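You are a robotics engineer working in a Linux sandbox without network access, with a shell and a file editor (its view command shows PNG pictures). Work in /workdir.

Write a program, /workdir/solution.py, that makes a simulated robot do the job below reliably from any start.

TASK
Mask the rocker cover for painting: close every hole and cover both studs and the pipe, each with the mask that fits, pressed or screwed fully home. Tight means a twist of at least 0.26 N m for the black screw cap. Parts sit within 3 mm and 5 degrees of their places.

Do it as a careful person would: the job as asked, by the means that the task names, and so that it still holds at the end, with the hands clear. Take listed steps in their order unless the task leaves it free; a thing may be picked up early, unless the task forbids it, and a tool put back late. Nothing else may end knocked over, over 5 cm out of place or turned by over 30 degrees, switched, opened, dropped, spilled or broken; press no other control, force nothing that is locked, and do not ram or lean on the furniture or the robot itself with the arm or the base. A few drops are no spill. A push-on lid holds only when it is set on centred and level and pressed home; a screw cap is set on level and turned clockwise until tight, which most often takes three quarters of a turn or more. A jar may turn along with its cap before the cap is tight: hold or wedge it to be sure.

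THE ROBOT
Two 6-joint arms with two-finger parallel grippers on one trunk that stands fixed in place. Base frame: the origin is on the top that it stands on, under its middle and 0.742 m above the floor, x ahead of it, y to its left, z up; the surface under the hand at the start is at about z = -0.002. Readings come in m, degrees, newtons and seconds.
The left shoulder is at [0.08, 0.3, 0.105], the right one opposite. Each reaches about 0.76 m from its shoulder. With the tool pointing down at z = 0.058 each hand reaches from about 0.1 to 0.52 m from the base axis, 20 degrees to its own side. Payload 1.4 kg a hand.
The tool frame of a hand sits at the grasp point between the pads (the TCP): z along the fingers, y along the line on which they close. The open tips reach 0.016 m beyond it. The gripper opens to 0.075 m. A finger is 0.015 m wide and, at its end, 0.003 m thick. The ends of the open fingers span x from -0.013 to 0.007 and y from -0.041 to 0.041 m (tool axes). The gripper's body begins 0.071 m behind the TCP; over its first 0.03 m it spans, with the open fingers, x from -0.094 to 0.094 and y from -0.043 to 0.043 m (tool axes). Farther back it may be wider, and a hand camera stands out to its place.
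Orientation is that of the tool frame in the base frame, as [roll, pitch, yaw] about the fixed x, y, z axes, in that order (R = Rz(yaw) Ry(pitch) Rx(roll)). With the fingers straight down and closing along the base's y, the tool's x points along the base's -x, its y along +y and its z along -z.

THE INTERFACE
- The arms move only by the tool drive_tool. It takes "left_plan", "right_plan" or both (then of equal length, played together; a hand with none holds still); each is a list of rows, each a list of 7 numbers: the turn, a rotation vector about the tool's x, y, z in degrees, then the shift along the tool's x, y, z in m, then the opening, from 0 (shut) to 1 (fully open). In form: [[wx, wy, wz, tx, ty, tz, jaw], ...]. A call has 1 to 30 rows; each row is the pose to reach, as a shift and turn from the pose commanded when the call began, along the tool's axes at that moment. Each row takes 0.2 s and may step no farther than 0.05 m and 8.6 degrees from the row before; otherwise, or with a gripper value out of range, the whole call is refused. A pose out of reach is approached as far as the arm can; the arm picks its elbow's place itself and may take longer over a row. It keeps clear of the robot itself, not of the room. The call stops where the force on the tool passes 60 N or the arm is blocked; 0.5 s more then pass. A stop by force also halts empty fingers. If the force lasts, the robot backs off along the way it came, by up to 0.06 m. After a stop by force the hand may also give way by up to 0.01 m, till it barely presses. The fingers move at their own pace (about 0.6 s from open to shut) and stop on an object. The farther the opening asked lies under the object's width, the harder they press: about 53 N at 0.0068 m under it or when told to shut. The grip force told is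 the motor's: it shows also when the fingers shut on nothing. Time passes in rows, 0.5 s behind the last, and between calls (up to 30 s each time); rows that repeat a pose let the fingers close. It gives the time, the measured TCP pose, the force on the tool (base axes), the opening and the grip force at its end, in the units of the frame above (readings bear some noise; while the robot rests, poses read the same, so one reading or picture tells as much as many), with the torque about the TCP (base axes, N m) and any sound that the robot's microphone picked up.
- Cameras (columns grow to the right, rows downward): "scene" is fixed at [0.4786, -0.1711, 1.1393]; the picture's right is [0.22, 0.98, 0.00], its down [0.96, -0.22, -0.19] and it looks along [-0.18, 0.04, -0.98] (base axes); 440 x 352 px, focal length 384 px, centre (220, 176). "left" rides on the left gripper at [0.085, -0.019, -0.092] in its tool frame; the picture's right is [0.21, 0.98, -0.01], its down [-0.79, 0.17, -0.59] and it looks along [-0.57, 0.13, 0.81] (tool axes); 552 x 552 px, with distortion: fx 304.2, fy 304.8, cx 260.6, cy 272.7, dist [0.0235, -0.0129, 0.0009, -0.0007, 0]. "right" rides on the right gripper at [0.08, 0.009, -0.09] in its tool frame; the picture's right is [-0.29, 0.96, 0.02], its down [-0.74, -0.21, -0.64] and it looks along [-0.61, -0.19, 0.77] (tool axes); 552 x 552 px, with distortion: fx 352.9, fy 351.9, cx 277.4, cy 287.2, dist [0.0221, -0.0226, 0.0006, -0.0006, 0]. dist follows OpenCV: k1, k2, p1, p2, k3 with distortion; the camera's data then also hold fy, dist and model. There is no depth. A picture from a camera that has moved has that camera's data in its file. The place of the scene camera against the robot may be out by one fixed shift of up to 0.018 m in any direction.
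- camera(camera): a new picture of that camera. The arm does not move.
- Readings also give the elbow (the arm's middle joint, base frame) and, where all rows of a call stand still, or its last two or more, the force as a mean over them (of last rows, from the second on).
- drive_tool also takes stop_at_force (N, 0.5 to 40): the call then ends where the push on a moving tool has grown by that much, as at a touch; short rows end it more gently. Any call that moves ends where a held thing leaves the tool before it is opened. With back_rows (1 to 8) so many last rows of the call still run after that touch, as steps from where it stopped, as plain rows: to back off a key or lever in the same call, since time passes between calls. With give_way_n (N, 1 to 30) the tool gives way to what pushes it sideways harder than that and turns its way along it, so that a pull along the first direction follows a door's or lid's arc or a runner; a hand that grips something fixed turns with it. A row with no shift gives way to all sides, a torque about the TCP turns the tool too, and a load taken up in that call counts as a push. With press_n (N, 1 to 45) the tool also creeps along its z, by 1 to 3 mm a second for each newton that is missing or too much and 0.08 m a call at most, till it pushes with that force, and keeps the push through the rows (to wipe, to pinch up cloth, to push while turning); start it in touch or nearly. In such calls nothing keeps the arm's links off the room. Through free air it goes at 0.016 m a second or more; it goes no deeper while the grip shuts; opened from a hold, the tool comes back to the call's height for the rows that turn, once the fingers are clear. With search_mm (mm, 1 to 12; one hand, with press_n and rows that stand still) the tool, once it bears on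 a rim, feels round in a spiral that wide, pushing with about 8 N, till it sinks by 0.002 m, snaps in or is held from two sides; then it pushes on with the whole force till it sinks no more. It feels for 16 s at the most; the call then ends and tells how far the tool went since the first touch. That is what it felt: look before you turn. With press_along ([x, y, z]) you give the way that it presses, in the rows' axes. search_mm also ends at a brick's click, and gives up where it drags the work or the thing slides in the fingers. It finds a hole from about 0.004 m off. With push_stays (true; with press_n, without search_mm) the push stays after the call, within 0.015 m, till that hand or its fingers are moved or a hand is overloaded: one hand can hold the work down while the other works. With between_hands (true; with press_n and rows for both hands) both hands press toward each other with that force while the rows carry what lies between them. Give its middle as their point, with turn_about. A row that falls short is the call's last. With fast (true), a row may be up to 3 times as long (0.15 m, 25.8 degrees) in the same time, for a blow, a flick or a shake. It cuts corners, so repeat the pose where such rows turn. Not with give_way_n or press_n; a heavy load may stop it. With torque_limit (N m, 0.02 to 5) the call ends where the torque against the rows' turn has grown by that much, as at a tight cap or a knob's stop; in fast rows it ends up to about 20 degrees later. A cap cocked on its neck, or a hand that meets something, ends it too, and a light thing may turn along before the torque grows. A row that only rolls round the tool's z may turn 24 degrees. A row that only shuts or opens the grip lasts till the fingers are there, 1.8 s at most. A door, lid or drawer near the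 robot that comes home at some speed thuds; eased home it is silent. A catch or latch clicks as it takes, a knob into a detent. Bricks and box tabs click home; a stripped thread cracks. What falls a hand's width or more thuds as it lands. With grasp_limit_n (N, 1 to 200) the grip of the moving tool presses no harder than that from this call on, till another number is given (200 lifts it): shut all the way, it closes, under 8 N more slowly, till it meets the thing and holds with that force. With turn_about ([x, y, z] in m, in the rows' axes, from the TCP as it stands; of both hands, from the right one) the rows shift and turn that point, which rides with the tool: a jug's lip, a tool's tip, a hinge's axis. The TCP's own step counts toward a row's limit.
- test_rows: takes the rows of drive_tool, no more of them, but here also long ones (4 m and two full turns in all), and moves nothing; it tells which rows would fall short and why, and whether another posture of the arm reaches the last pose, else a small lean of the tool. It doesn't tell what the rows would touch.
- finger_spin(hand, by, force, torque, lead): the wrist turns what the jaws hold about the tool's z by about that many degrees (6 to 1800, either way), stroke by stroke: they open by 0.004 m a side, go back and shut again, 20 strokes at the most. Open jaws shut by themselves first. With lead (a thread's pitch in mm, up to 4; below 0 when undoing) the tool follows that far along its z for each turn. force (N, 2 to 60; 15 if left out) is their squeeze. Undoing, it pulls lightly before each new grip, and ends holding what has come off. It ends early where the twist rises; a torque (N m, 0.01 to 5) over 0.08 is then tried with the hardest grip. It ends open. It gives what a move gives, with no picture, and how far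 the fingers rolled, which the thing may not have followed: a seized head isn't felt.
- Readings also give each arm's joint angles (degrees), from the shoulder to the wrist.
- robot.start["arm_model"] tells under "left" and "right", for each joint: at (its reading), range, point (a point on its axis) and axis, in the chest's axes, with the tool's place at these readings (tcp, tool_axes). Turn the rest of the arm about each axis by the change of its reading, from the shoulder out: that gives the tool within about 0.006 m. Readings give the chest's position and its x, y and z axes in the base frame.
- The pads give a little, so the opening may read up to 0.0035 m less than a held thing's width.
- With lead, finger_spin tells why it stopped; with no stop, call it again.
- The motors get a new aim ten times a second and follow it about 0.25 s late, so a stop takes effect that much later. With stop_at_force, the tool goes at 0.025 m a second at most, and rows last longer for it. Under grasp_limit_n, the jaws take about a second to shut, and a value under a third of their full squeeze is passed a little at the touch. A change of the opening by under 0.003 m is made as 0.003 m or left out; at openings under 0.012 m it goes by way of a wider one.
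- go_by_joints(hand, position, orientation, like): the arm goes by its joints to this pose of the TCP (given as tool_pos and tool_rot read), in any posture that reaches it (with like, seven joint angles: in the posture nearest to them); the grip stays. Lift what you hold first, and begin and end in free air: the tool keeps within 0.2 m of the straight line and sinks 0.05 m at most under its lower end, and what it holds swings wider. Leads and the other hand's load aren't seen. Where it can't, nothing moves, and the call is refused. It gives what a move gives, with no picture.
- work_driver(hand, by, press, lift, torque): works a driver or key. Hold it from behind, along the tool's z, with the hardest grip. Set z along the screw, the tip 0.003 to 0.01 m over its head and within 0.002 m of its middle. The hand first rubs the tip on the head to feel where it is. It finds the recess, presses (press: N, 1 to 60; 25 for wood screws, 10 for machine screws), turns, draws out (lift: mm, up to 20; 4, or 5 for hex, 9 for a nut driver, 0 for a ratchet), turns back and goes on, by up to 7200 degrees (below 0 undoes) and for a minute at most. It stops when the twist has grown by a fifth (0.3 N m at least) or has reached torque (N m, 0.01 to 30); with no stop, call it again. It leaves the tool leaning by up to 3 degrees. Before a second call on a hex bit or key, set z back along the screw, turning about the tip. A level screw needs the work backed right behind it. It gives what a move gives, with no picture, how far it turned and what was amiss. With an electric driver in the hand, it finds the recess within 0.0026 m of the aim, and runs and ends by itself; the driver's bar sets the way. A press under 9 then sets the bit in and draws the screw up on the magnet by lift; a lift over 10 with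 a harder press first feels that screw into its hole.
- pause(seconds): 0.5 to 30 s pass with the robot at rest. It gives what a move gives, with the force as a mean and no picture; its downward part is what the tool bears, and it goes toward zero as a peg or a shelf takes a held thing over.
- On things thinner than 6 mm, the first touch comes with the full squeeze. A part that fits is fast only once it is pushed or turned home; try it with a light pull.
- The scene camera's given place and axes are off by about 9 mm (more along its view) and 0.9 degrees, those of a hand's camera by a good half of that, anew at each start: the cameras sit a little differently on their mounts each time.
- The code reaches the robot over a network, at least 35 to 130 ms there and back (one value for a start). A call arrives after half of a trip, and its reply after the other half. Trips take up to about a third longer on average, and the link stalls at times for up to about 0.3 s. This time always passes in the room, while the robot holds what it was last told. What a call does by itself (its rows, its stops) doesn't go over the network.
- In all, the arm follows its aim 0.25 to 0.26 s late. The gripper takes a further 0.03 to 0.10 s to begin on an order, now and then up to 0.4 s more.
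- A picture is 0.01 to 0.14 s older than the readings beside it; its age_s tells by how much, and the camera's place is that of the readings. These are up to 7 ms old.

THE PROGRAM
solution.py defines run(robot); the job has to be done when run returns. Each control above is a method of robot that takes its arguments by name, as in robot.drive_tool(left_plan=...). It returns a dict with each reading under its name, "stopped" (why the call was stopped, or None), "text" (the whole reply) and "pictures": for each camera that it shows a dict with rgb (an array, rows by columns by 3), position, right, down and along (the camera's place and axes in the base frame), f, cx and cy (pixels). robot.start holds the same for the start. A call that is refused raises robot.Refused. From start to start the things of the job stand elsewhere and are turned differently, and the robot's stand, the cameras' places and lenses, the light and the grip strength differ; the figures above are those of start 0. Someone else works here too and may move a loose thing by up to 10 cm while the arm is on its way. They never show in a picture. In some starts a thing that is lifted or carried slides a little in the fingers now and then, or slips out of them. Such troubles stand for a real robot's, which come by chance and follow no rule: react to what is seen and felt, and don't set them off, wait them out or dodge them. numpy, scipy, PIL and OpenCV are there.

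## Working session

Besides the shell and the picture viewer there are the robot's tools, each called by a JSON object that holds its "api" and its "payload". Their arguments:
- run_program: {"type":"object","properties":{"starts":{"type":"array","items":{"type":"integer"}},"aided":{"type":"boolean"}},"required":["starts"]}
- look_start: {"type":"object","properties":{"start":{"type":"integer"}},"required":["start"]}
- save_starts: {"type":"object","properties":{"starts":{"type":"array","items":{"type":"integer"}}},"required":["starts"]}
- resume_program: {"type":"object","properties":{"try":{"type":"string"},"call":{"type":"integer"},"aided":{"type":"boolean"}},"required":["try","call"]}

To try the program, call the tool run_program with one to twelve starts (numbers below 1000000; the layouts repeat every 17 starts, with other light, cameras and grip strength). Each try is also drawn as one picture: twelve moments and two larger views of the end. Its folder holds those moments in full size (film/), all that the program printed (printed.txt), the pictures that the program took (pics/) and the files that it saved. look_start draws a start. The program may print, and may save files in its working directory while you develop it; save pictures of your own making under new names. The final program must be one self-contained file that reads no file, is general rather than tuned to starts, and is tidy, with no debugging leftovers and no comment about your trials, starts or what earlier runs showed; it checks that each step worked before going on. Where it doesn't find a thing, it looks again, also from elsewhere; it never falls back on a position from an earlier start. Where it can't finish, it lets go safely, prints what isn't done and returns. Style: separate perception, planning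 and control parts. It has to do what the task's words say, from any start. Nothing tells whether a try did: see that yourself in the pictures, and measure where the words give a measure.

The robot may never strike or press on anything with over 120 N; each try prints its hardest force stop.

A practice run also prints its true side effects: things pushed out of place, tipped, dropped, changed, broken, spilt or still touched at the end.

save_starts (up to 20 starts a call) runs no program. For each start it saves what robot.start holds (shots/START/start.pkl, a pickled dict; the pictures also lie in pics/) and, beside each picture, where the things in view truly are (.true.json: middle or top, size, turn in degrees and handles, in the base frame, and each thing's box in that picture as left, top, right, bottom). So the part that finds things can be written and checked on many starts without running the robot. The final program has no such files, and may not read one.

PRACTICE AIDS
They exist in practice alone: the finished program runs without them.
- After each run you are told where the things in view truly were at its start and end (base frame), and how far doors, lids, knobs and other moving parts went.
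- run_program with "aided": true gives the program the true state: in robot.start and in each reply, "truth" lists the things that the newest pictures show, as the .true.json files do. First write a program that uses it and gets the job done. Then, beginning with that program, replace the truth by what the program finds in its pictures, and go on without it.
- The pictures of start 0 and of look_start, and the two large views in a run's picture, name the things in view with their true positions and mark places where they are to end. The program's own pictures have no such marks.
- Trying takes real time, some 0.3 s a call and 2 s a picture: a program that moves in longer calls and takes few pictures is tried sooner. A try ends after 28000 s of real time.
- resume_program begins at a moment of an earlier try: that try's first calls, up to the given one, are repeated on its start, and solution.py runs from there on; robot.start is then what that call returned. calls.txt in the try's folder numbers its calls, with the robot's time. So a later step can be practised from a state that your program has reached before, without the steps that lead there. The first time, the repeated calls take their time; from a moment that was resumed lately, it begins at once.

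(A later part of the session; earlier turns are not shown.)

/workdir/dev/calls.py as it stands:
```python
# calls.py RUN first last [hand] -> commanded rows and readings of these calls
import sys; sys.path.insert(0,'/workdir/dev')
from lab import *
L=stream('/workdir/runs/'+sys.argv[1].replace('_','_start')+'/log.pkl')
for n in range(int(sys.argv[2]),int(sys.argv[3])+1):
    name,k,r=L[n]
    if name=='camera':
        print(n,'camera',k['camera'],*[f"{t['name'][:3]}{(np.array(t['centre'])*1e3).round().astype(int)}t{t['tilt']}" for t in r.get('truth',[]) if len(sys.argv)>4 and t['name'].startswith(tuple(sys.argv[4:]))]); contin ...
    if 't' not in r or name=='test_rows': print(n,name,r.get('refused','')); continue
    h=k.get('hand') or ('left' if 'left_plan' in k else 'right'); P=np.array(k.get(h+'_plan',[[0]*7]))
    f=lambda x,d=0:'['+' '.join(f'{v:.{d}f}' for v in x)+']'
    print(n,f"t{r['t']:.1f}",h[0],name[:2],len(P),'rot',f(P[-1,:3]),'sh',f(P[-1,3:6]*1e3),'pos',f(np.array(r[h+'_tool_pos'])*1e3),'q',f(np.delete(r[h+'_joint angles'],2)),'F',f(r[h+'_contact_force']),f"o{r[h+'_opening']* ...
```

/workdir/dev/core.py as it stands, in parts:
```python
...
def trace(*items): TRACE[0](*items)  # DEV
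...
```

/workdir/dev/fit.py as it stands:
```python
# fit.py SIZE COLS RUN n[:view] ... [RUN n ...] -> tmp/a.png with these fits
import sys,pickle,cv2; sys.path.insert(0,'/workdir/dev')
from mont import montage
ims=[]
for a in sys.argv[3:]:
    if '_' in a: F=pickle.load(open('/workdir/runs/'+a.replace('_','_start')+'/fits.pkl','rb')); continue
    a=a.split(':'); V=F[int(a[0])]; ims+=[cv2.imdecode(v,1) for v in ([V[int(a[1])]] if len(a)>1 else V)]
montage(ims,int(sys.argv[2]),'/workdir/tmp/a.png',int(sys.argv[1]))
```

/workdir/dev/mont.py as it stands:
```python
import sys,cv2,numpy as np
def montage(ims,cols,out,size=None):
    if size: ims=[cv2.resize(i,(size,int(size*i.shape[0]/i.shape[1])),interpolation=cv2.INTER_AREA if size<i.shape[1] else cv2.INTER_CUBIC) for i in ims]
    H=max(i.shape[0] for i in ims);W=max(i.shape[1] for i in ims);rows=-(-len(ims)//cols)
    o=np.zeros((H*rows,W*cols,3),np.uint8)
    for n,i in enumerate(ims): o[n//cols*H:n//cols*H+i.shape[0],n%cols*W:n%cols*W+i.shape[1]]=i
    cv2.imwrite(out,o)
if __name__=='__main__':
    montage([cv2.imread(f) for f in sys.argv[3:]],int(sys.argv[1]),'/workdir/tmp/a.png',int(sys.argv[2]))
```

View /workdir/runs/023_start11/film.png

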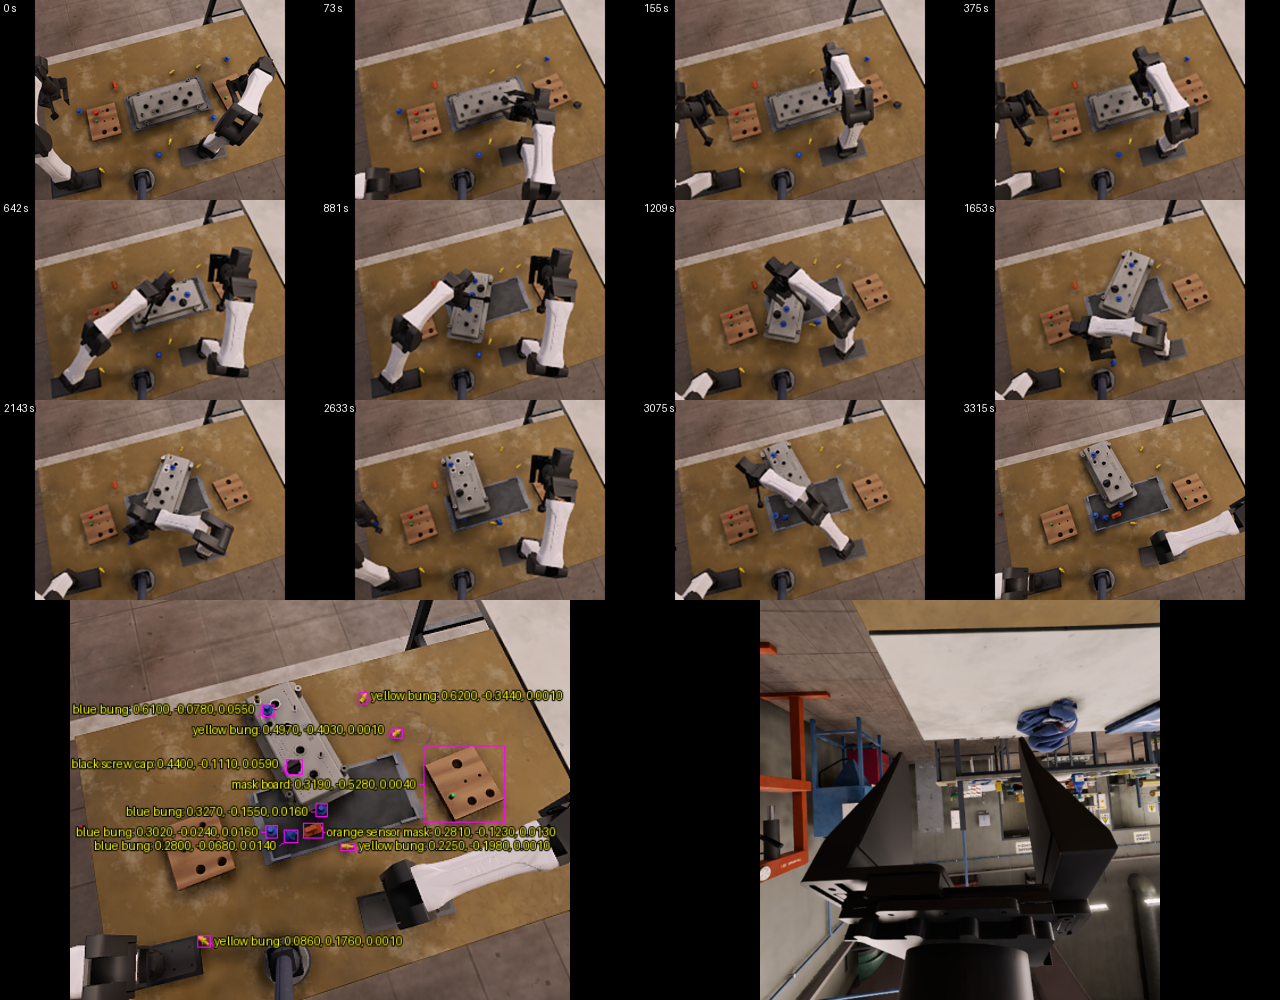

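```bash
cd /workdir && grep -n 'limit at' runs/023_start11/trace.txt | grep -v SETBACK | cut -c1-130; grep -v ' screw \|^\[[0-9]*\] screw' runs/023_start7/trace.txt | awk '/next orange/{p=1} p' | head -95 | cut -c1-170
```

```text
65:[367 t463] stopped stopped in row 2 (left hand): the force on the tool passed its limit at 60 N (the readings are from after th
362:[1587 t2105] stopped stopped in row 3 (right hand): the force on the tool passed its limit at 61 N (the readings are from afte
462:[2077 t2709] stopped stopped in row 10 (left hand): the force on the tool passed its limit at 176 N (the readings are from aft
[373 t482] next orange sensor mask [102.5 107.1 12.0] 0.323 1
[376 t486] examine #33 orange [99.6 101.0 14.7] tilt 19 ov 0.98/1.51 0
[376 t486] plan right 1.79 0 26.3 -10 [86 31 83 54 5 -1]
[381 t496] examine #34 orange [103.0 101.3 15.4] tilt 19 ov 0.98/1.52 0
[389 t508] grip [0.1 -0.4 -0.7] 12.3 10.9 55.9
[391 t510] held #35 orange tilt 17 ov 0.96/1.26 [-0.4 -0.3 0.2 -1.0 0.5 0.3]
[395 t517] held #36 orange tilt 1 ov 0.97/1.26 [0.1 0.0 -0.2 -0.4 -0.3 0.5]
[404 t527] held #37 orange tilt 4 ov 0.98/1.29 [0.1 -0.0 0.1 0.1 0.2 -0.1]
[404 t527] entry [0.0 0.0] [-0.7 0.1 -10.8] 2.2 true 0.058 5
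[405] press 6/1.27 12/0.06 20/-2 27/-6.1 34/-7.8/snap
[414 t543] seated #38 orange tilt 1 ov 0.97/1.44 [0.3 0.2 -1.8]
[414 t543] next red pipe cap [381.2 175.6 34.6] 0.0698 1
[417 t546] examine #39 red [377.2 175.2 37.1] tilt 1 ov 0.99/1.60 22.6
[417 t546] plan left -0.985 0 35.6 10 [-22 19 98 51 -1 2]
[420 t550] examine #40 red [376.2 173.9 36.6] tilt 1 ov 0.98/1.61 22.6
[424 t560] grip [0.1 0.5 1.3] 21.6 11.8 5.4
[426 t562] held #41 red tilt 56 ov 0.92/0.95 [7.5 -0.7 7.6 -1.6 -56.2 0.1]
[431 t571] held #42 red tilt 17 ov 0.93/1.05 [-0.3 -0.1 3.2 -1.3 -16.5 -0.1]
[435 t581] held #43 red tilt 0 ov 0.85/1.04 [-0.2 -0.0 0.2 -1.0 0.8 -0.1]
[442 t588] held #44 red tilt 3 ov 0.83/1.02 [-0.1 0.0 0.7 -0.4 -0.1 -0.1]
[442 t588] entry [0.0 0.0] [-0.0 1.2 -7.4] 0.7 true 0.089 73
[443] press 4/2.8 4/-3.1
[446 t594] held #45 red tilt 20 ov 0.94/0.95 [10.8 0.0 -8.5 -0.7 -17.8 -1.3]
[450 t599] seated #46 red tilt 27 ov 0.00/-1.30 [-4.5 -2.2 4.4]
[450 t599] SETBACK red pipe cap it does not sit straight in its seat ['advance', 'insert', 'inspect']
[451 t602] next green stud cap [324.5 -515.1 34.6] 0.135 1
[454 t604] examine #47 green [319.9 -518.2 34.1] tilt 1 ov 0.94/1.53 22.6
[454 t604] plan right -0.454 0 27.4 0 [-39 26 88 61 2 4]
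[457 t608] examine #48 green [320.0 -517.8 33.8] tilt 1 ov 0.93/1.55 22.6
[460 t614] grip [0.8 0.0 1.3] 13.4 9.5 6
[462 t616] held #49 green tilt 1 ov 0.92/1.11 [-1.0 -0.2 -0.5 0.2 -0.2 0.0]
[465 t619] held #50 green tilt 1 ov 0.89/1.09 [-0.2 0.2 0.2 -0.4 -0.1 -0.0]
[471 t626] held #51 green tilt 1 ov 0.96/1.17 [-0.1 0.1 0.2 -0.2 -1.9 -0.0]
[471 t626] entry [0.0 0.0] [-1.1 1.4 -12.8] 0 true 0.071 0
[472] press 4/0.76 4/1.01
[475 t632] held #52 green tilt 1 ov 0.99/1.18 [-0.2 -0.1 0.7 0.2 -1.4 0.0]
[479 t637] seated #53 green tilt 0 ov 0.97/1.38 [0.1 -0.1 0.4]
[482 t639] seated #54 green tilt 1 ov 0.94/1.38 [0.2 -0.2 1.7]
[487] press 13/0.43 20/-1.41/snap
[492 t651] seated #55 green tilt 0 ov 0.97/1.39 [0.1 0.1 -1.1]
[492 t651] next blue bung [333.4 -448.9 12.0] 0.111 1
[495 t655] examine #56 blue [329.5 -443.8 19.3] tilt 2 ov 0.97/1.43 0
[495 t655] plan right 2.01 0 29.4 0 [-21 17 104 57 0 -55]
[498 t661] examine #57 blue [330.1 -443.4 19.7] tilt 1 ov 0.98/1.48 0
[501 t668] grip [-0.6 0.3 0.0] 15.4 12.9 55.9
[503 t669] held #58 blue tilt 1 ov 0.88/1.21 [-0.3 -0.2 0.5 -0.4 0.4 0.2]
[509 t680] held #59 blue tilt 1 ov 0.95/1.30 [0.1 0.3 0.1 -0.2 0.2 0.0]
[514 t686] held #60 blue tilt 2 ov 0.96/1.28 [-0.1 0.1 -0.0 -0.1 0.1 0.1]
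[514 t686] entry [0.0 0.0] [-1.0 -2.0 -3.6] 5.8 true 0.067 2
[515] press 6/12.5 12/10.9 20/5.5 27/2.9 34/-1.19 41/-8.6/snap
[525 t703] seated #61 blue tilt 1 ov 0.98/1.40 [-0.2 -0.2 0.1]
[525 t703] next green stud cap [308.8 184.1 34.6] 0.216 1
[528 t707] examine #62 green [305.8 182.5 34.5] tilt 0 ov 0.95/1.56 22.6
[528 t707] plan left 0.5 0 27.4 30 [-23 -11 136 26 6 13]
[531 t711] examine #63 green [306.4 183.1 34.5] tilt 0 ov 0.93/1.55 22.6
[538 t721] grip [-0.7 0.8 -1.9] 13.4 7.6 12.4
[540 t723] held #64 green tilt 32 ov 0.95/0.99 [2.0 0.1 1.2 -0.4 -32.1 0.1]
[545 t732] set down green stud cap [296.2 469.6 6.9]
[548 t737] next green stud cap [296.2 469.6 6.9] 0 1
[551 t739] SETBACK green stud cap there is no such mask where it seemed to be ['pick', 'examine']
[551 t739] next yellow bung [438.3 -599.5 12.0] 0.0564 1
[554 t743] examine #65 yellow [436.7 -602.7 8.3] tilt 96 ov 0.94/1.38 0
[554 t743] plan right 3.59 1 21.7 80 [-30 45 65 65 5 -108]
[557 t746] examine #66 yellow [438.0 -602.7 7.1] tilt 100 ov 0.95/1.39 0
[565 t757] grip [-0.5 0.8 0.8] 7.71 6.2 55
[567 t759] held #67 yellow tilt 101 ov 0.94/1.25 [1.3 -0.0 0.5 -0.3 -0.5 1.6]
[572 t770] handover [377.2 -10.1 110.2] [22 27 89 53 -39 82] [-25 -2 121 11 31 -33] -10
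[573 t770] held #68 yellow tilt 63 ov 0.94/1.27 [-0.1 -0.0 -0.2 -0.1 -0.6 0.3]
[574 t770] offered #69 yellow tilt 64 ov 0.91/1.26 [0.4 -0.8 0.5]
[578 t777] grip [0.3 0.5 0.6] 12.3 10.4 55.8
[582 t782] held #70 yellow tilt 63 ov 0.83/0.98 [-0.3 0.2 -0.0 0.4 1.0 0.1]
[588 t795] held #71 yellow tilt 1 ov 0.97/1.18 [0.1 -0.2 -0.3 0.0 0.3 0.1]
[600 t808] held #72 yellow tilt 8 ov 0.94/1.05 [-2.1 -0.0 2.0 0.4 8.2 0.1]
[600 t808] entry [0.0 0.0] [0.4 2.0 -6.8] 3.1 true 0.065 2
[601] press 6/6 12/4.5 20/-0.25 27/-3 34/-8.5 41/-10.1 48/-11.4 48/-11.5 20/-2.9 27/-7.4 34/-13.2/snap
[619 t845] seated #73 yellow tilt 2 ov 0.95/1.27 [-0.4 -0.3 0.3]
[619 t845] next red pipe cap [227.9 -39.5 66.5] 0.677 1
[625 t856] examine #74 red [210.1 -40.5 21.7] tilt 95 ov 0.81/1.10 7.2
[625 t856] SETBACK red pipe cap no way to grip it ['pick']
[625 t856] next yellow bung [440.7 165.9 12.0] 0.0678 1
[628 t863] examine #75 yellow [441.7 164.3 6.9] tilt 99 ov 0.97/1.43 0
[628 t863] plan left 3.68 1 21.7 80 [-12 30 91 57 0 -108]
[633 t873] examine #76 yellow [439.6 165.5 8.8] tilt 99 ov 0.95/1.43 0
[638 t881] grip [-0.3 0.7 0.4] 7.71 6.2 55.9
[640 t883] held #77 yellow tilt 101 ov 0.96/1.26 [0.9 -0.2 -0.0 -0.2 -0.9 2.6]
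[645 t896] handover [227.4 -34.6 114.9] [-39 19 103 52 43 -79] [91 -37 145 26 37 -67] 10
[646 t896] held #78 yellow tilt 59 ov 0.78/0.98 [0.2 -0.4 -0.5 -0.1 -0.2 0.6]
[647 t896] offered #79 yellow tilt 58 ov 0.94/1.23 [2.1 -0.1 -0.7]
[652 t904] grip [-0.7 -1.0 0.3] 12.3 10.4 56.4
[656 t909] held #80 yellow tilt 58 ov 0.97/1.14 [-1.0 0.1 -0.3 -0.1 -0.0 0.0]
[662 t920] held #81 yellow tilt 3 ov 0.89/1.07 [-0.1 -0.0 0.3 -0.0 -0.9 0.1]
[676 t934] held #82 yellow tilt 4 ov 0.96/1.09 [0.0 -0.1 0.1 0.2 -0.5 -0.0]
[676 t934] entry [0.0 0.0] [-0.8 0.7 -3.0] 12.7 true 0.068 6
[687 t947] held #83 yellow tilt 2 ov 0.95/1.09 [-0.1 -0.1 -0.0 0.1 -0.9 -0.0]
[687 t947] entry [0.0 0.0] [0.5 0.7 -3.3] 4.7 true 0.065 4
```

```bash
cd /workdir && python dev/calls.py 023_7 420 446 red | cut -c1-200; python dev/calls.py 023_7 536 548 green | cut -c1-200; python dev/fit.py 190 6 023_7 41 42 43 44 45 64; grep -h -A1 'grip' runs/023_start{13,16,11}/trace.txt | grep -B1 ' red \| green ' | grep -v '^--' | cut -c1-150
```

```text
420 camera left red[388 171  33]t0
421 t553.9 l dr 4 rot [1 -0 0] sh [-0 -1 17] pos [384 171 68] q [23 18 96 56 91 -2] F [-0 -0 1] o36.1  
422 t555.3 l dr 4 rot [-1 0 0] sh [0 3 19] pos [388 170 51] q [23 19 98 52 92 -2] F [1 -1 1] o36.1  
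423 t556.8 l dr 4 rot [0 0 0] sh [-0 -0 1] pos [388 170 50] q [23 19 98 52 92 -2] F [-0 -0 0] o36.1  
424 t560.2 l dr 5 rot [-0 0 0] sh [-0 -0 -0] pos [389 170 50] q [23 19 98 52 92 -2] F [-0 -0 1] o11.8  
425 t562.0 l dr 6 rot [-0 -2 -0] sh [-12 3 -63] pos [389 171 93] q [22 18 90 62 92 -2] F [0 0 -1] o11.8  
426 camera left red[386 170  76]t1
427 test_rows 
428 t566.3 r dr 15 rot [-16 -47 -67] sh [-228 14 -227] pos [306 -393 295] q [-21 -20 88 70 90 -0] F [-1 0 -1] o26.3  
429 test_rows 
430 t570.7 l dr 18 rot [29 46 -85] sh [7 -243 -15] pos [284 -41 113] q [36 19 103 48 47 101] F [1 1 0] o11.8  
431 camera left red[280 -49 106]t56
432 test_rows 
433 t576.4 l dr 21 rot [-35 -57 130] sh [19 6 -34] pos [278 -33 145] q [64 12 90 51 106 -6] F [-1 2 -1] o11.8  
434 t581.0 l dr 20 rot [-24 44 117] sh [-8 -46 15] pos [252 -64 124] q [86 29 99 54 154 -92] F [1 1 1] o11.8  
435 camera left red[270 -57 108]t73
436 t582.9 l dr 4 rot [-0 -2 -3] sh [-5 7 -0] pos [250 -66 119] q [87 30 98 55 153 -90] F [1 2 -0] o11.8  
437 t583.9 l dr 2 rot [0 1 0] sh [4 -1 -1] pos [251 -66 120] q [87 30 97 56 154 -90] F [1 3 0] o11.8  
438 t584.9 l dr 2 rot [0 0 0] sh [0 -1 -0] pos [251 -66 120] q [87 30 97 56 154 -90] F [1 2 0] o11.8  
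439 t586.1 l dr 3 rot [1 0 2] sh [-10 1 5] pos [251 -66 111] q [87 32 98 56 154 -90] F [2 3 -1] o11.8  
440 t587.4 l dr 3 rot [0 0 1] sh [-6 1 3] pos [250 -66 105] q [87 33 98 56 154 -90] F [1 2 1] o11.8  
441 t588.4 l dr 2 rot [0 0 1] sh [-4 0 2] pos [250 -66 105] q [87 33 98 56 154 -90] F [-0 2 1] o11.8  
442 camera left red[268 -57  89]t73
443 t591.0 l dr 7 rot [-1 -5 -2] sh [-13 -4 3] pos [248 -64 94] q [87 33 99 54 151 -89] F [-2 -0 1] o12.0  
444 t592.8 l dr 6 rot [0 -0 -0] sh [-10 1 6] pos [248 -64 88] q [87 33 100 52 151 -89] F [0 1 2] o11.8  
445 t594.2 l dr 4 rot [-1 4 -1] sh [15 2 -6] pos [249 -67 91] q [87 33 100 50 152 -89] F [-0 -0 1] o11.8  
446 camera left red[263 -60  85]t129
536 t717.5 l dr 2 rot [-2 -1 0] sh [-4 5 1] pos [316 180 43] q [24 -12 136 26 84 -14] F [-0 0 1] o26.9  
537 t718.5 l dr 2 rot [-0 -0 0] sh [-1 1 0] pos [316 180 42] q [24 -12 136 26 84 -14] F [-1 0 0] o26.9  
538 t721.2 l dr 5 rot [-0 0 -0] sh [0 0 0] pos [317 181 42] q [24 -11 136 26 84 -14] F [0 1 1] o7.6  
539 t723.0 l dr 6 rot [1 -1 0] sh [-29 2 -47] pos [316 182 87] q [23 -14 128 38 84 -14] F [-1 -1 -1] o7.6  
540 camera left gre[ 369 -289   66]t0 gre[316 179  75]t0
541 test_rows 
542 t728.4 l dr 15 rot [-21 31 -81] sh [188 218 -60] pos [304 470 57] q [-35 19 98 65 92 8] F [-2 -2 0] o7.6  
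543 t730.0 l dr 5 rot [1 -0 1] sh [0 -10 36] pos [308 470 28] q [-34 22 102 59 92 8] F [-0 1 0] o7.6  
544 t731.3 l dr 3 rot [-0 2 0] sh [2 0 8] pos [307 466 19] q [-34 23 102 59 92 9] F [1 -0 1] o7.6  
545 t732.3 l dr 2 rot [-0 1 0] sh [1 0 3] pos [307 466 16] q [-34 24 102 59 92 9] F [0 -0 1] o7.6  
546 t733.4 l dr 2 rot [-0 -1 0] sh [-2 4 -8] pos [306 467 17] q [-34 24 102 59 92 9] F [0 -0 -0] o7.6  
547 t735.2 l dr 5 rot [0 -0 0] sh [0 0 0] pos [306 467 17] q [-34 24 102 59 92 9] F [-0 -0 -0] o27.7 thud, thud 
548 t736.8 l dr 5 rot [0 -1 -0] sh [1 1 -43] pos [305 466 50] q [-34 22 97 67 92 9] F [-0 -0 -1] o27.7  
[374 t463] grip [-0.5 -0.2 -0.3] 20.5 17 6
[376 t465] held #38 red tilt 8 ov 0.94/1.14 [-2.0 -0.5 1.6 0.3 6.6 0.1]
[425 t528] grip [-0.4 -0.9 -1.0] 20.5 18.9 10.8
[429 t533] held #48 red tilt 113 ov 0.98/1.24 [-0.7 -0.0 -0.7 0.4 -0.4 -0.5]
[445 t563] grip [0.1 0.0 0.6] 20.5 19.8 4.9
[449 t568] held #51 red tilt 96 ov 0.99/1.24 [-0.3 -0.2 -0.7 -0.3 0.3 0.3]
[493 t623] grip [-0.4 0.4 -1.1] 12.7 9 34.8
[495 t625] held #60 green tilt 1 ov 0.86/1.05 [-0.2 0.2 -0.2 -0.3 0.3 0.1]
[521 t656] grip [1.0 -0.1 1.1] 12.7 11.8 4.6
[523 t658] held #66 green tilt 0 ov 0.87/1.05 [-0.7 -0.1 -0.3 -0.2 -0.3 -0.0]
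[278 t378] grip [-0.6 -0.6 1.2] 20.9 18.1 5.5
[280 t379] held #30 red tilt 1 ov 0.96/1.20 [-0.8 -0.1 -0.5 -0.4 0.0 -0.0]
[324 t439] grip [-0.1 -0.1 1.3] 13 11.8 6.6
[326 t441] held #39 green tilt 0 ov 0.95/1.13 [-0.4 -0.1 -0.3 0.1 -0.1 0.0]
[385 t511] SETBACK green stud cap no way to grip it ['pick']
[385 t511] next green stud cap [377.5 104.5 27.5] 0.0578 2
[388 t514] SETBACK green stud cap no way to grip it ['pick']
[561 t758] SETBACK green stud cap no way to grip it ['pick']
[944 t1266] SETBACK green stud cap no way to grip it ['pick']
[968 t1303] SETBACK green stud cap no way to grip it ['pick']
[1004 t1354] SETBACK green stud cap no way to grip it ['pick']
[1050 t1421] SETBACK green stud cap no way to grip it ['pick']
[2364 t3166] grip [-1.0 0.2 -0.3] 19.7 14.6 7.7
[2366 t3168] held #272 red tilt 0 ov 0.97/1.19 [0.0 0.1 0.2 0.1 -0.0 -0.1]
[2380 t3184] SETBACK red pipe cap no way to grip it ['pick']
[2410 t3228] SETBACK red pipe cap no way to grip it ['pick']
[2448 t3286] SETBACK red pipe cap no way to grip it ['pick']
[2454 t3292] SETBACK red pipe cap no way to grip it ['pick']
```

View /workdir/tmp/a.png

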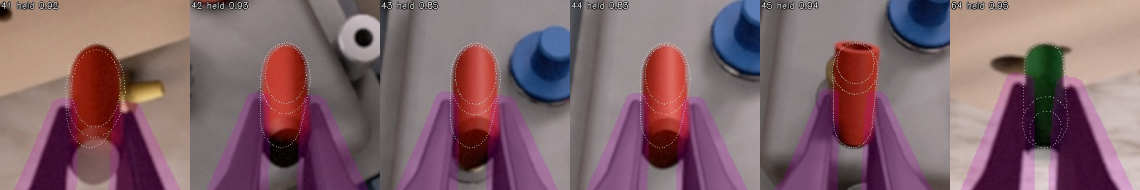

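```bash
cd /workdir && grep -v '\] screw' runs/023_start16/trace.txt | awk -F'[][ ]' '$2>=250 && $2<=395 || $2>=555 && $2<=800' | cut -c1-175
```

```text
[253 t337] grip [-0.3 0.4 0.6] 12 10.7 53.5
[255 t339] held #27 orange tilt 17 ov 0.95/1.29 [-0.5 0.2 0.8 1.5 -1.3 0.4]
[261 t352] set down orange sensor mask [40.7 583.1 10.7]
[264 t356] next orange sensor mask [40.7 583.1 10.7] 0 1
[267 t358] SETBACK orange sensor mask there is no such mask where it seemed to be ['pick', 'examine']
[267 t358] next red pipe cap [282.1 -641.0 33.9] 0.0739 1
[270 t363] examine #28 red [277.2 -639.5 35.7] tilt 0 ov 0.98/1.61 21.9
[270 t363] plan right 1.45 0 34.9 0 [-58 35 73 65 0 -7]
[273 t367] examine #29 red [276.5 -639.7 35.4] tilt 0 ov 0.98/1.63 21.9
[278 t378] grip [-0.6 -0.6 1.2] 20.9 18.1 5.5
[280 t379] held #30 red tilt 1 ov 0.96/1.20 [-0.8 -0.1 -0.5 -0.4 0.0 -0.0]
[284 t386] held #31 red tilt 2 ov 0.97/1.25 [-0.0 0.1 -0.0 0.2 0.0 0.0]
[293 t395] held #32 red tilt 2 ov 0.98/1.23 [0.0 0.1 -0.2 -0.0 -0.3 0.0]
[293 t395] entry [0.0 0.0] [-0.3 -0.6 -11.1] 0.9 true 0.075 3
[294] press 4/-0.45 4/0.07
[297 t401] held #33 red tilt 1 ov 0.97/1.21 [0.0 0.1 -0.0 -0.2 0.4 0.0]
[301 t406] seated #34 red tilt 1 ov 0.96/1.42 [-0.2 -0.0 0.1]
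[304 t408] seated #35 red tilt 0 ov 0.96/1.43 [-0.2 -0.0 0.1]
[309] press 13/-1.9 20/-4.4/snap
[314 t421] seated #36 red tilt 1 ov 0.97/1.43 [-0.4 0.3 -0.7]
[314 t421] next green stud cap [337.5 -645.5 33.9] 0.00964 1
[317 t426] examine #37 green [331.9 -644.6 33.0] tilt 0 ov 0.95/1.49 21.9
[317 t426] plan right -0.387 0 27 0 [-48 39 68 67 0 -56]
[321 t433] examine #38 green [331.6 -645.0 32.7] tilt 0 ov 0.94/1.54 21.9
[324 t439] grip [-0.1 -0.1 1.3] 13 11.8 6.6
[326 t441] held #39 green tilt 0 ov 0.95/1.13 [-0.4 -0.1 -0.3 0.1 -0.1 0.0]
[329 t445] held #40 green tilt 1 ov 0.96/1.14 [-0.0 -0.0 0.0 -0.1 0.2 0.0]
[336 t452] held #41 green tilt 1 ov 0.96/1.16 [-0.0 -0.0 -0.0 0.0 -0.1 0.0]
[336 t452] entry [0.0 0.0] [-2.1 -0.6 -0.8] 4.2 true 0.079 1
[345 t462] held #42 green tilt 3 ov 0.98/1.19 [-0.0 -0.0 0.1 0.1 0.0 0.0]
[345 t462] entry [0.0 0.0] [-0.6 -0.1 -11.8] -0.3 true 0.068 3
[346] press 4/0.64 4/1.07
[349 t468] held #43 green tilt 3 ov 0.98/1.13 [0.1 0.1 0.3 -0.2 1.9 0.0]
[353 t473] seated #44 green tilt 1 ov 0.95/1.34 [-0.3 -0.2 1.4]
[356 t475] seated #45 green tilt 2 ov 0.97/1.34 [-0.4 -0.4 1.5]
[361] press 13/0.41 20/-1.19 27/-4.1/snap
[367 t488] seated #46 green tilt 1 ov 0.96/1.33 [-0.2 -0.1 0.5]
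[367 t488] next green stud cap [353.7 118.9 33.9] 0.00967 1
[370 t493] examine #47 green [351.8 118.3 33.3] tilt 0 ov 0.96/1.55 21.9
[370 t493] plan left 0.498 0 27 30 [-28 1 125 26 1 4]
[373 t497] examine #48 green [351.7 118.1 32.4] tilt 0 ov 0.93/1.56 21.9
[377 t504] grip [0.2 0.9 1.0] 13 12.2 6.2
[378 t506] stopped stopped in row 6 (left hand): the held thing left the tool; the commanded pose is now the measured one []
[380 t507] SETBACK green stud cap stopped in row 6 (left hand): the held thing left the tool; the commanded pose is now the measured one ['pick', 'rise', 'reach', 'travel', 'c
[382 t509] next green stud cap [373.2 109.8 33.9] 0.261 1
[385 t511] examine #49 green [377.5 104.5 27.5] tilt 87 ov 0.96/1.66 21.9
[385 t511] SETBACK green stud cap no way to grip it ['pick']
[385 t511] next green stud cap [377.5 104.5 27.5] 0.0578 2
[388 t514] examine #50 green [377.2 104.8 28.0] tilt 88 ov 0.97/1.66 21.9
[388 t514] SETBACK green stud cap no way to grip it ['pick']
[388 t514] next yellow bung [244.8 -462.2 12.0] 0.00838 1
[391 t518] examine #51 yellow [239.9 -461.4 8.5] tilt 79 ov 0.94/1.44 0
[391 t518] plan right 5.58 0 26 70 [-42 14 115 55 2 5]
[394 t521] examine #52 yellow [240.3 -460.6 6.8] tilt 100 ov 0.95/1.48 0
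[394 t521] SETBACK yellow bung no way to grip it ['pick']
[394 t521] next yellow bung [188.1 -601.2 12.0] 0.0162 1
[558 t753] next green stud cap [377.2 104.8 28.0] 0.0578 3
[561 t758] examine #81 green [377.1 103.9 27.8] tilt 87 ov 0.96/1.60 21.9
[561 t758] SETBACK green stud cap no way to grip it ['pick']
[561 t758] next yellow bung [240.8 -459.1 5.9] 0.57 2
[564 t761] examine #82 yellow [241.5 -459.7 7.5] tilt 100 ov 0.95/1.47 0
[564 t761] plan right 9.79 1 14.5 -40 [-27 -37 159 18 21 16]
[567 t764] examine #83 yellow [241.4 -460.4 5.6] tilt 99 ov 0.93/1.50 0
[570 t769] lag [-1.0 1.5 1.1 -4.1 0.4 0.7] [-5.6 9.0 13.2]
[572 t772] lag [-0.9 1.4 1.1 -4.3 -0.5 0.7] [-5.9 9.5 13.7]
[582 t782] grip [-5.5 1.0 4.5] 7.47 6.3 54.2
[584 t784] held #84 yellow tilt 98 ov 0.27/0.22 [-0.0 0.0 -0.0 -0.0 -0.0 -0.0]
[592 t800] handover [208.2 118.3 103.1] [61 6 117 -1 -38 -19] [31 -4 153 75 61 -39] 10
[593 t800] held #85 yellow tilt 80 ov 0.39/0.37 [0.3 -0.0 0.2 0.1 0.5 0.1]
[594 t800] offered #86 yellow tilt 78 ov 0.91/1.27 [-1.0 -2.1 0.6]
[598 t807] grip [0.8 0.3 -0.2] 12 10.4 53.9
[602 t813] held #87 yellow tilt 79 ov 0.97/1.20 [-0.7 -0.0 0.4 0.3 0.2 -0.0]
[608 t824] held #88 yellow tilt 2 ov 0.90/1.14 [-0.3 0.1 0.3 0.2 0.6 -0.0]
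[614 t830] held #89 yellow tilt 1 ov 0.92/1.10 [-0.0 -0.0 0.1 0.1 -0.4 -0.0]
[614 t830] entry [0.0 0.0] [-0.5 -0.7 -4.0] 3.4 true 0.062 1
[615] press 6/8.5 12/3.9 20/2.4 27/0 34/-4.9 41/-10.6/snap
[625 t847] seated #90 yellow tilt 2 ov 0.96/1.36 [0.4 -0.0 -0.5]
[625 t847] search 80
[631 t857] next yellow bung [68.6 25.6 8.7] 0 3
[635 t863] examine #91 yellow [67.8 23.3 6.9] tilt 99 ov 0.96/1.49 0
[635 t863] SETBACK yellow bung no way to grip it ['pick']
[635 t863] next yellow bung [265.9 101.9 5.7] 0.0965 3
[638 t867] examine #92 yellow [266.1 101.2 5.8] tilt 99 ov 0.96/1.46 0
[638 t867] SETBACK yellow bung no way to grip it ['pick']
[638 t867] search 20
[643 t875] next black screw cap [96.3 177.5 12.0] 1.18 1
[646 t879] examine #93 black [99.4 205.6 44.6] tilt 126 ov 0.64/0.60 21.9
[646 t879] plan right 6.54 1 39.9 80 [84 38 67 38 -5 23]
[649 t886] test row 25: the arm would meet the other arm; short by 0.025 m and 0.0 degrees;
[650 t886] test row 23: the arm would meet the other arm; short by 0.027 m and 0.0 degrees;
[651 t886] test row 24: the arm would meet the other arm; short by 0.028 m and 0.0 degrees;
[652 t886] test row 29: the arm would meet the other arm; short by 0.026 m and 0.0 degrees;
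[653 t886] test row 23: the arm would meet the other arm; short by 0.027 m and 0.0 degrees;
[654 t886] test row 24: the arm would meet the other arm; short by 0.028 m and 0.0 degrees;
[655 t886] test row 15: the arm would meet the other arm; short by 0.057 m and 5.0 degrees;
[656 t886] test row 24: the arm would meet the other arm; short by 0.028 m and 0.0 degrees;
[656 t886] SETBACK black screw cap no free way ['pick', 'approach', 'go', 'travel']
[659 t891] examine #94 black [94.1 217.0 37.6] tilt 139 ov 0.27/0.12 20
[659 t891] SETBACK black screw cap there is no such mask where it seemed to be ['pick', 'examine']
[659 t891] search 130
[665 t903] next black screw cap [-32.6 206.2 12.0] 1.21 1
[669 t912] examine #95 black [-86.6 223.2 15.5] tilt 135 ov 0.47/0.64 0
[669 t912] plan left 2.92 1 39.9 70 [-138 -22 144 56 29 55]
[672 t918] examine #96 black [-103.6 225.2 13.6] tilt 144 ov 0.24/0.18 0
[672 t918] SETBACK black screw cap there is no such mask where it seemed to be ['pick', 'examine']
[672 t918] next black screw cap [28.0 105.0 12.0] 0.965 1
[675 t923] SETBACK black screw cap there is no such mask where it seemed to be ['pick', 'examine']
[675 t923] next black screw cap [220.0 -357.5 12.0] 1.25 1
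[678 t927] examine #97 black [234.5 -362.7 28.0] tilt 71 ov 0.35/0.58 6.98
[678 t927] SETBACK black screw cap there is no such mask where it seemed to be ['pick', 'examine']
[678 t927] next green stud cap [-88.5 310.4 12.0] 0.881 1
[681 t931] examine #98 green [-113.4 350.9 13.6] tilt 16 ov 0.46/0.61 0
[681 t931] plan left 0.836 0 27 30 [142 -18 142 49 -24 -37]
[684 t938] stopped None ["left hand out of reach, approached as far as the arm can: row 5 (row 5: the arm would meet the robot's body; short by 0.004 m and 2.0 degrees)"]
[686 t940] SETBACK green stud cap the arm fell short ['pick', 'approach', 'go', 'travel', 'travel', 'command']
[686 t940] search [0.2 -0.2 0.0]
[686 t940] SETBACK search no place to look from ['look_around', 'go_viewing']
[686 t940] next green stud cap [-113.4 350.9 13.6] 0.881 2
[689 t944] SETBACK green stud cap there is no such mask where it seemed to be ['pick', 'examine']
[689 t944] search [0.5 -0.2 0.0]
[692 t949] next yellow bung [67.8 23.3 6.9] 0 4
[696 t955] examine #99 yellow [66.1 23.8 7.4] tilt 100 ov 0.95/1.51 0
[696 t955] plan right 15.6 1 14.5 100 [87 20 102 47 -25 -47]
[702 t968] examine #100 yellow [68.6 27.9 9.0] tilt 100 ov 0.96/1.49 0
[707 t975] stopped None ["right hand out of reach, approached as far as the arm can: row 1 (row 1: the arm would meet the robot's body; short by 0.007 m and 2.0 degrees)"]
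[709 t976] SETBACK yellow bung the arm fell short ['pick', 'close_on', 'trim', 'command']
[710 t978] next black screw cap [96.0 179.1 12.0] 1.23 1
[716 t988] examine #101 black [94.3 185.6 38.9] tilt 154 ov 0.49/0.59 20
[716 t988] plan left 2.93 1 39.9 30 [-67 -28 141 67 -4 -13]
[717 t988] test row 3: the arm would meet the robot's body; short by 0.004 m and 8.0 degree
[718 t988] test row 16: the arm would meet the robot's body; short by 0.021 m and 0.0 degre
[719 t988] test row 17: the arm would meet the robot's body; short by 0.022 m and 0.0 degre
[720 t988] test row 18: the arm would meet the robot's body; short by 0.022 m and 0.0 degre
[721 t988] test row 16: the arm would meet the robot's body; short by 0.021 m and 0.0 degre
[722 t988] test row 17: the arm would meet the robot's body; short by 0.022 m and 0.0 degre
[723 t988] test row 19: the arm would meet the robot's body; short by 0.022 m and 0.0 degre
[724 t988] test row 17: the arm would meet the robot's body; short by 0.022 m and 0.0 degre
[724 t988] SETBACK black screw cap no free way ['pick', 'approach', 'go', 'travel']
[728 t999] examine #102 black [90.2 212.8 42.5] tilt 32 ov 0.91/1.00 20
[728 t999] plan right 0.0391 0 25 0 [76 32 86 29 -23 103]
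[731 t1005] test row 22: the arm would meet the other arm; short by 0.02 m and 0.0 degrees; 
[732 t1005] test row 22: the arm would meet the other arm; short by 0.02 m and 0.0 degrees; 
[733 t1005] test row 22: the arm would meet the other arm; short by 0.02 m and 0.0 degrees; 
[734 t1005] test row 25: the arm would meet the other arm; short by 0.02 m and 0.0 degrees; 
[735 t1005] test row 22: the arm would meet the other arm; short by 0.02 m and 0.0 degrees; 
[736 t1005] test row 23: the arm would meet the other arm; short by 0.02 m and 0.0 degrees; 
[737 t1005] test row 27: the arm would meet the other arm; short by 0.021 m and 0.0 degrees;
[738 t1005] test row 23: the arm would meet the other arm; short by 0.02 m and 0.0 degrees; 
[738 t1005] SETBACK black screw cap no free way ['pick', 'approach', 'go', 'travel']
[742 t1012] examine #103 black [95.1 243.0 20.6] tilt 108 ov 0.70/0.69 0
[742 t1012] SETBACK black screw cap no way to grip it ['pick']
[742 t1012] next black screw cap [179.8 196.9 12.0] 0.814 1
[745 t1016] SETBACK black screw cap there is no such mask where it seemed to be ['pick', 'examine']
[745 t1016] next black screw cap [-76.4 34.7 12.0] 1.19 1
[749 t1024] examine #104 black [-38.4 1.6 20.3] tilt 94 ov 0.61/0.82 0
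[749 t1024] SETBACK black screw cap no way to grip it ['pick']
[749 t1024] search [0.2 0.0 0.0]
[753 t1033] next black screw cap [178.5 -479.1 12.0] 1.28 1
[756 t1037] examine #105 black [176.9 -499.9 15.7] tilt 4 ov 0.97/1.56 0
[756 t1037] plan right -0.558 0 25 0 [-70 3 122 53 -1 27]
[759 t1041] examine #106 black [178.5 -500.7 14.4] tilt 2 ov 0.97/1.61 0
[762 t1047] grip [0.3 -0.5 0.8] 11 11.1 54.1
[764 t1049] held #107 black tilt 2 ov 0.93/1.39 [-1.0 -0.1 -0.1 -0.1 -0.6 0.1]
[767 t1053] held #108 black tilt 2 ov 0.72/1.01 [-0.1 0.1 0.0 -0.2 0.9 -0.6]
[773 t1060] held #109 black tilt 2 ov 0.76/1.09 [-0.0 -0.0 -0.2 -0.1 0.3 0.1]
[773 t1060] entry [0.0 4.0] [1.5 4.3 -0.3] 5.6 true 0.076 1
[781 t1069] held #110 black tilt 2 ov 0.77/1.11 [0.0 0.3 1.0 -0.2 -1.6 -0.2]
[781 t1069] entry [0.0 0.0] [-0.2 -0.6 -5.6] 7.1 true 0.072 0
[785 t1074] seated #111 black tilt 2 ov 0.84/1.30 [0.2 0.2 5.2]
[788 t1077] seated #112 black tilt 0 ov 0.83/1.30 [0.1 0.0 5.2]
```

```bash
cd /workdir && cat > dev/tr.sh <<'EOF'
#!/bin/sh
# tr.sh RUN first last [width]
awk -F'[][ ]' -v a=$2 -v b=$3 '$2>=a && $2<=b' /workdir/runs/$(echo $1 | sed 's/_/_start/')/trace.txt | sed 's/; the commanded pose is now the measured one//; s/\.0\([] ]\)/\1/g' | cut -c1-${4:-150}
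EOF
chmod +x dev/tr.sh; dev/tr.sh 023_16 235 252; echo; grep -n 'offered\|set down' runs/023_start16/trace.txt | cut -c1-130; grep -B8 -m1 'not offered' runs/023_start16/trace.txt | cut -c1-150; echo; dev/tr.sh 023_13 374 450 | grep -v examine; grep -B7 -A12 -m1 'blocked' runs/023_start13/trace.txt | cut -c1-170
```

```text
[243 t321] seated #24 blue tilt 1 ov 0.98/1.41 [-0.3 -0.1 -0.7]
[243 t321] next orange sensor mask [258.8 283.3 12] 0.288 1
[246 t325] examine #25 orange [256.2 279.3 14.8] tilt 18 ov 0.96/1.61 0
[246 t325] plan left 14.1 0 26 10 [-22 -9 137 52 -9 66]
[249 t330] examine #26 orange [256 279.4 14.1] tilt 19 ov 0.97/1.61 0

55:[261 t352] set down orange sensor mask [40.7 583.1 10.7]
116:[424 t559] offered #57 yellow tilt 133 ov 0.19/0.03 [0.7 -3.6 4.7]
117:[424 t559] SETBACK yellow bung it is not offered as planned ['advance', 'hand_over']
121:[434 t575] offered #60 yellow tilt 105 ov 0.77/1.17 [-5.7 -1.9 0.3]
122:[434 t575] SETBACK yellow bung it is not offered as planned ['advance', 'hand_over']
126:[444 t591] offered #63 yellow tilt 120 ov 0.17/0.07 [0.3 -4.1 2.3]
127:[444 t591] SETBACK yellow bung it is not offered as planned ['advance', 'hand_over']
128:[452 t608] set down yellow bung [79.1 17.0 48.8]
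151:[494 t662] offered #70 yellow tilt 43 ov 0.93/1.31 [1.1 1.1 1.1]
191:[594 t800] offered #86 yellow tilt 78 ov 0.91/1.27 [-1.0 -2.1 0.6]
[397 t524] examine #53 yellow [182.1 -601.0 7.0] tilt 100 ov 0.95/1.51 0
[397 t524] plan right 7.21 1 21.5 -40 [-83 -8 141 10 -26 -28]
[400 t528] examine #54 yellow [182.3 -601.4 7.5] tilt 100 ov 0.91/1.50 0
[415 t546] grip [-3.5 -3.4 1.9] 7.47 6.7 54.4
[417 t548] held #55 yellow tilt 100 ov 0.69/0.63 [-0.7 0.0 -0.4 0.0 -0.4 -0.0]
[422 t559] handover [207.4 -30.6 98.2] [68 -39 156 -9 8 19] [-24 13 117 45 64 -28] 20
[423 t559] held #56 yellow tilt 133 ov 0.00/0.09 [1.4 0.4 3.1 -1.0 62.6 -0.3]
[424 t559] offered #57 yellow tilt 133 ov 0.19/0.03 [0.7 -3.6 4.7]
[424 t559] SETBACK yellow bung it is not offered as planned ['advance', 'hand_over']

[374 t463] grip [-0.5 -0.2 -0.3] 20.5 17 6
[376 t465] held #38 red tilt 8 ov 0.94/1.14 [-2 -0.5 1.6 0.3 6.6 0.1]
[379 t470] held #39 red tilt 1 ov 0.96/1.20 [-0.1 -0.2 0.1 0.1 -0.6 0.2]
[385 t476] held #40 red tilt 2 ov 0.98/1.19 [-0 -0 -0.1 -0.1 0.5 0.1]
[385 t476] entry [0 0] [-1.3 0.6 -2.5] 4.1 true 0.084 7
[391 t483] held #41 red tilt 1 ov 0.98/1.15 [-1.6 -0.3 1.8 0.2 -0.1 -0.2]
[391 t483] entry [0 0] [-1.2 4.4 -0.6] 3.8 true 0.086 6
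[397 t490] held #42 red tilt 2 ov 0.98/1.18 [-0 -0 0.1 0 0.3 0]
[397 t490] entry [1 0] [-0.3 -1.6 -2.2] 4.3 true 0.084 5
[406 t500] held #43 red tilt 33 ov 0.79/0.91 [1.8 -0.2 -3.2 -0.2 34 0.4]
[406 t500] entry [-1 0] [0.7 2 -4.4] 3.8 true 0.079 34
[407] press 4/27.3 4/23.3
[410 t507] held #44 red tilt 10 ov 0.81/0.98 [-1.4 0 -5 0.1 -10.1 -0.1]
[411 t509] SETBACK red pipe cap it has turned in the fingers ['advance', 'insert']
[413 t510] held #45 red tilt 24 ov 0.99/1.21 [6 0.4 -0 0.5 34 1.9]
[418 t520] handover [225.5 53.2 120.2] [80 -12 151 -21 15 -103] [-43 16 82 83 22 -1] 60
[419 t520] held #46 red tilt 114 ov 1.00/1.29 [0.4 -0.1 -0.5 0.1 -0.4 0.8]
[420 t520] offered #47 red tilt 114 ov 0.69/0.77 [-1 0.1 -0.4]
[425 t528] grip [-0.4 -0.9 -1] 20.5 18.9 10.8
[429 t533] held #48 red tilt 113 ov 0.98/1.24 [-0.7 -0 -0.7 0.4 -0.4 -0.5]
[437 t554] handover [207 97.8 101] [-30 -3 122 59 30 -55] [88 -2 167 -62 21 -109] 40
[438 t554] held #49 red tilt 96 ov 0.99/1.20 [0 -0.1 -0.1 -0.1 -0.4 0.3]
[439 t554] offered #50 red tilt 97 ov 0.71/0.98 [1.3 0.4 0.6]
[445 t563] grip [0.1 0 0.6] 20.5 19.8 4.9
[449 t568] held #51 red tilt 96 ov 0.99/1.24 [-0.3 -0.2 -0.7 -0.3 0.3 0.3]
[658 t854] offered #90 yellow tilt 60 ov 0.93/1.27 [1.5 -0.2 0.8]
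[662 t860] grip [-0.2 1.0 0.6] 11.7 10.6 58.7
[666 t865] held #91 yellow tilt 60 ov 0.90/1.11 [-1.1 0.1 -0.2 0.7 -0.7 -0.3]
[670 t873] held #92 yellow tilt 1 ov 0.83/1.00 [-0.4 0.1 -0.3 -0.3 1.0 0.0]
[678 t882] held #93 yellow tilt 30 ov 0.98/1.02 [3.3 -0.3 3.7 0.4 -33.8 0.2]
[678 t882] entry [0.0 0.0] [10.6 -0.8 -8.1] 9.8 true 0.056 4
[679] press 6/4.8 12/4.2 20/2.8 27/2.3 31/1.9 31/1.9 31/1.9 31/1.8 20/3
[688 t900] stopped stopped in row 7 (right hand): the arm was blocked; the commanded pose is now the measured one []
[690 t901] SETBACK yellow bung stopped in row 7 (right hand): the arm was blocked; the commanded pose is now the measured one ['advance', 'insert', 'push_in', 'press', 'c
[692 t903] held #94 yellow tilt 10 ov 0.94/1.01 [-4.8 0.1 -0.4 -0.1 18.1 0.1]
[695 t906] held #95 yellow tilt 2 ov 0.97/1.12 [-0.1 0.1 -0.0 -0.3 -1.2 -0.1]
[700 t911] held #96 yellow tilt 1 ov 0.98/1.09 [0.0 0.0 0.0 -0.0 0.3 -0.0]
[700 t911] entry [0.0 0.0] [0.6 0.2 -5.0] 3.8 true 0.061 2
[701] press 6/4.3 12/2.3 20/-1.6 27/-4.8/snap
[709 t925] seated #97 yellow tilt 1 ov 0.97/1.28 [0.1 -0.2 -1.0]
[709 t925] next yellow bung [412.8 -615.6 12.0] 0.0432 1
[712 t928] examine #98 yellow [408.8 -620.7 7.2] tilt 99 ov 0.97/1.44 0
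[712 t928] plan right 4.26 1 21.3 80 [-48 41 72 62 4 109]
[716 t935] examine #99 yellow [408.4 -619.8 8.5] tilt 99 ov 0.95/1.43 0
[719 t941] grip [-0.7 0.5 0.0] 7.33 6.1 58.8
```

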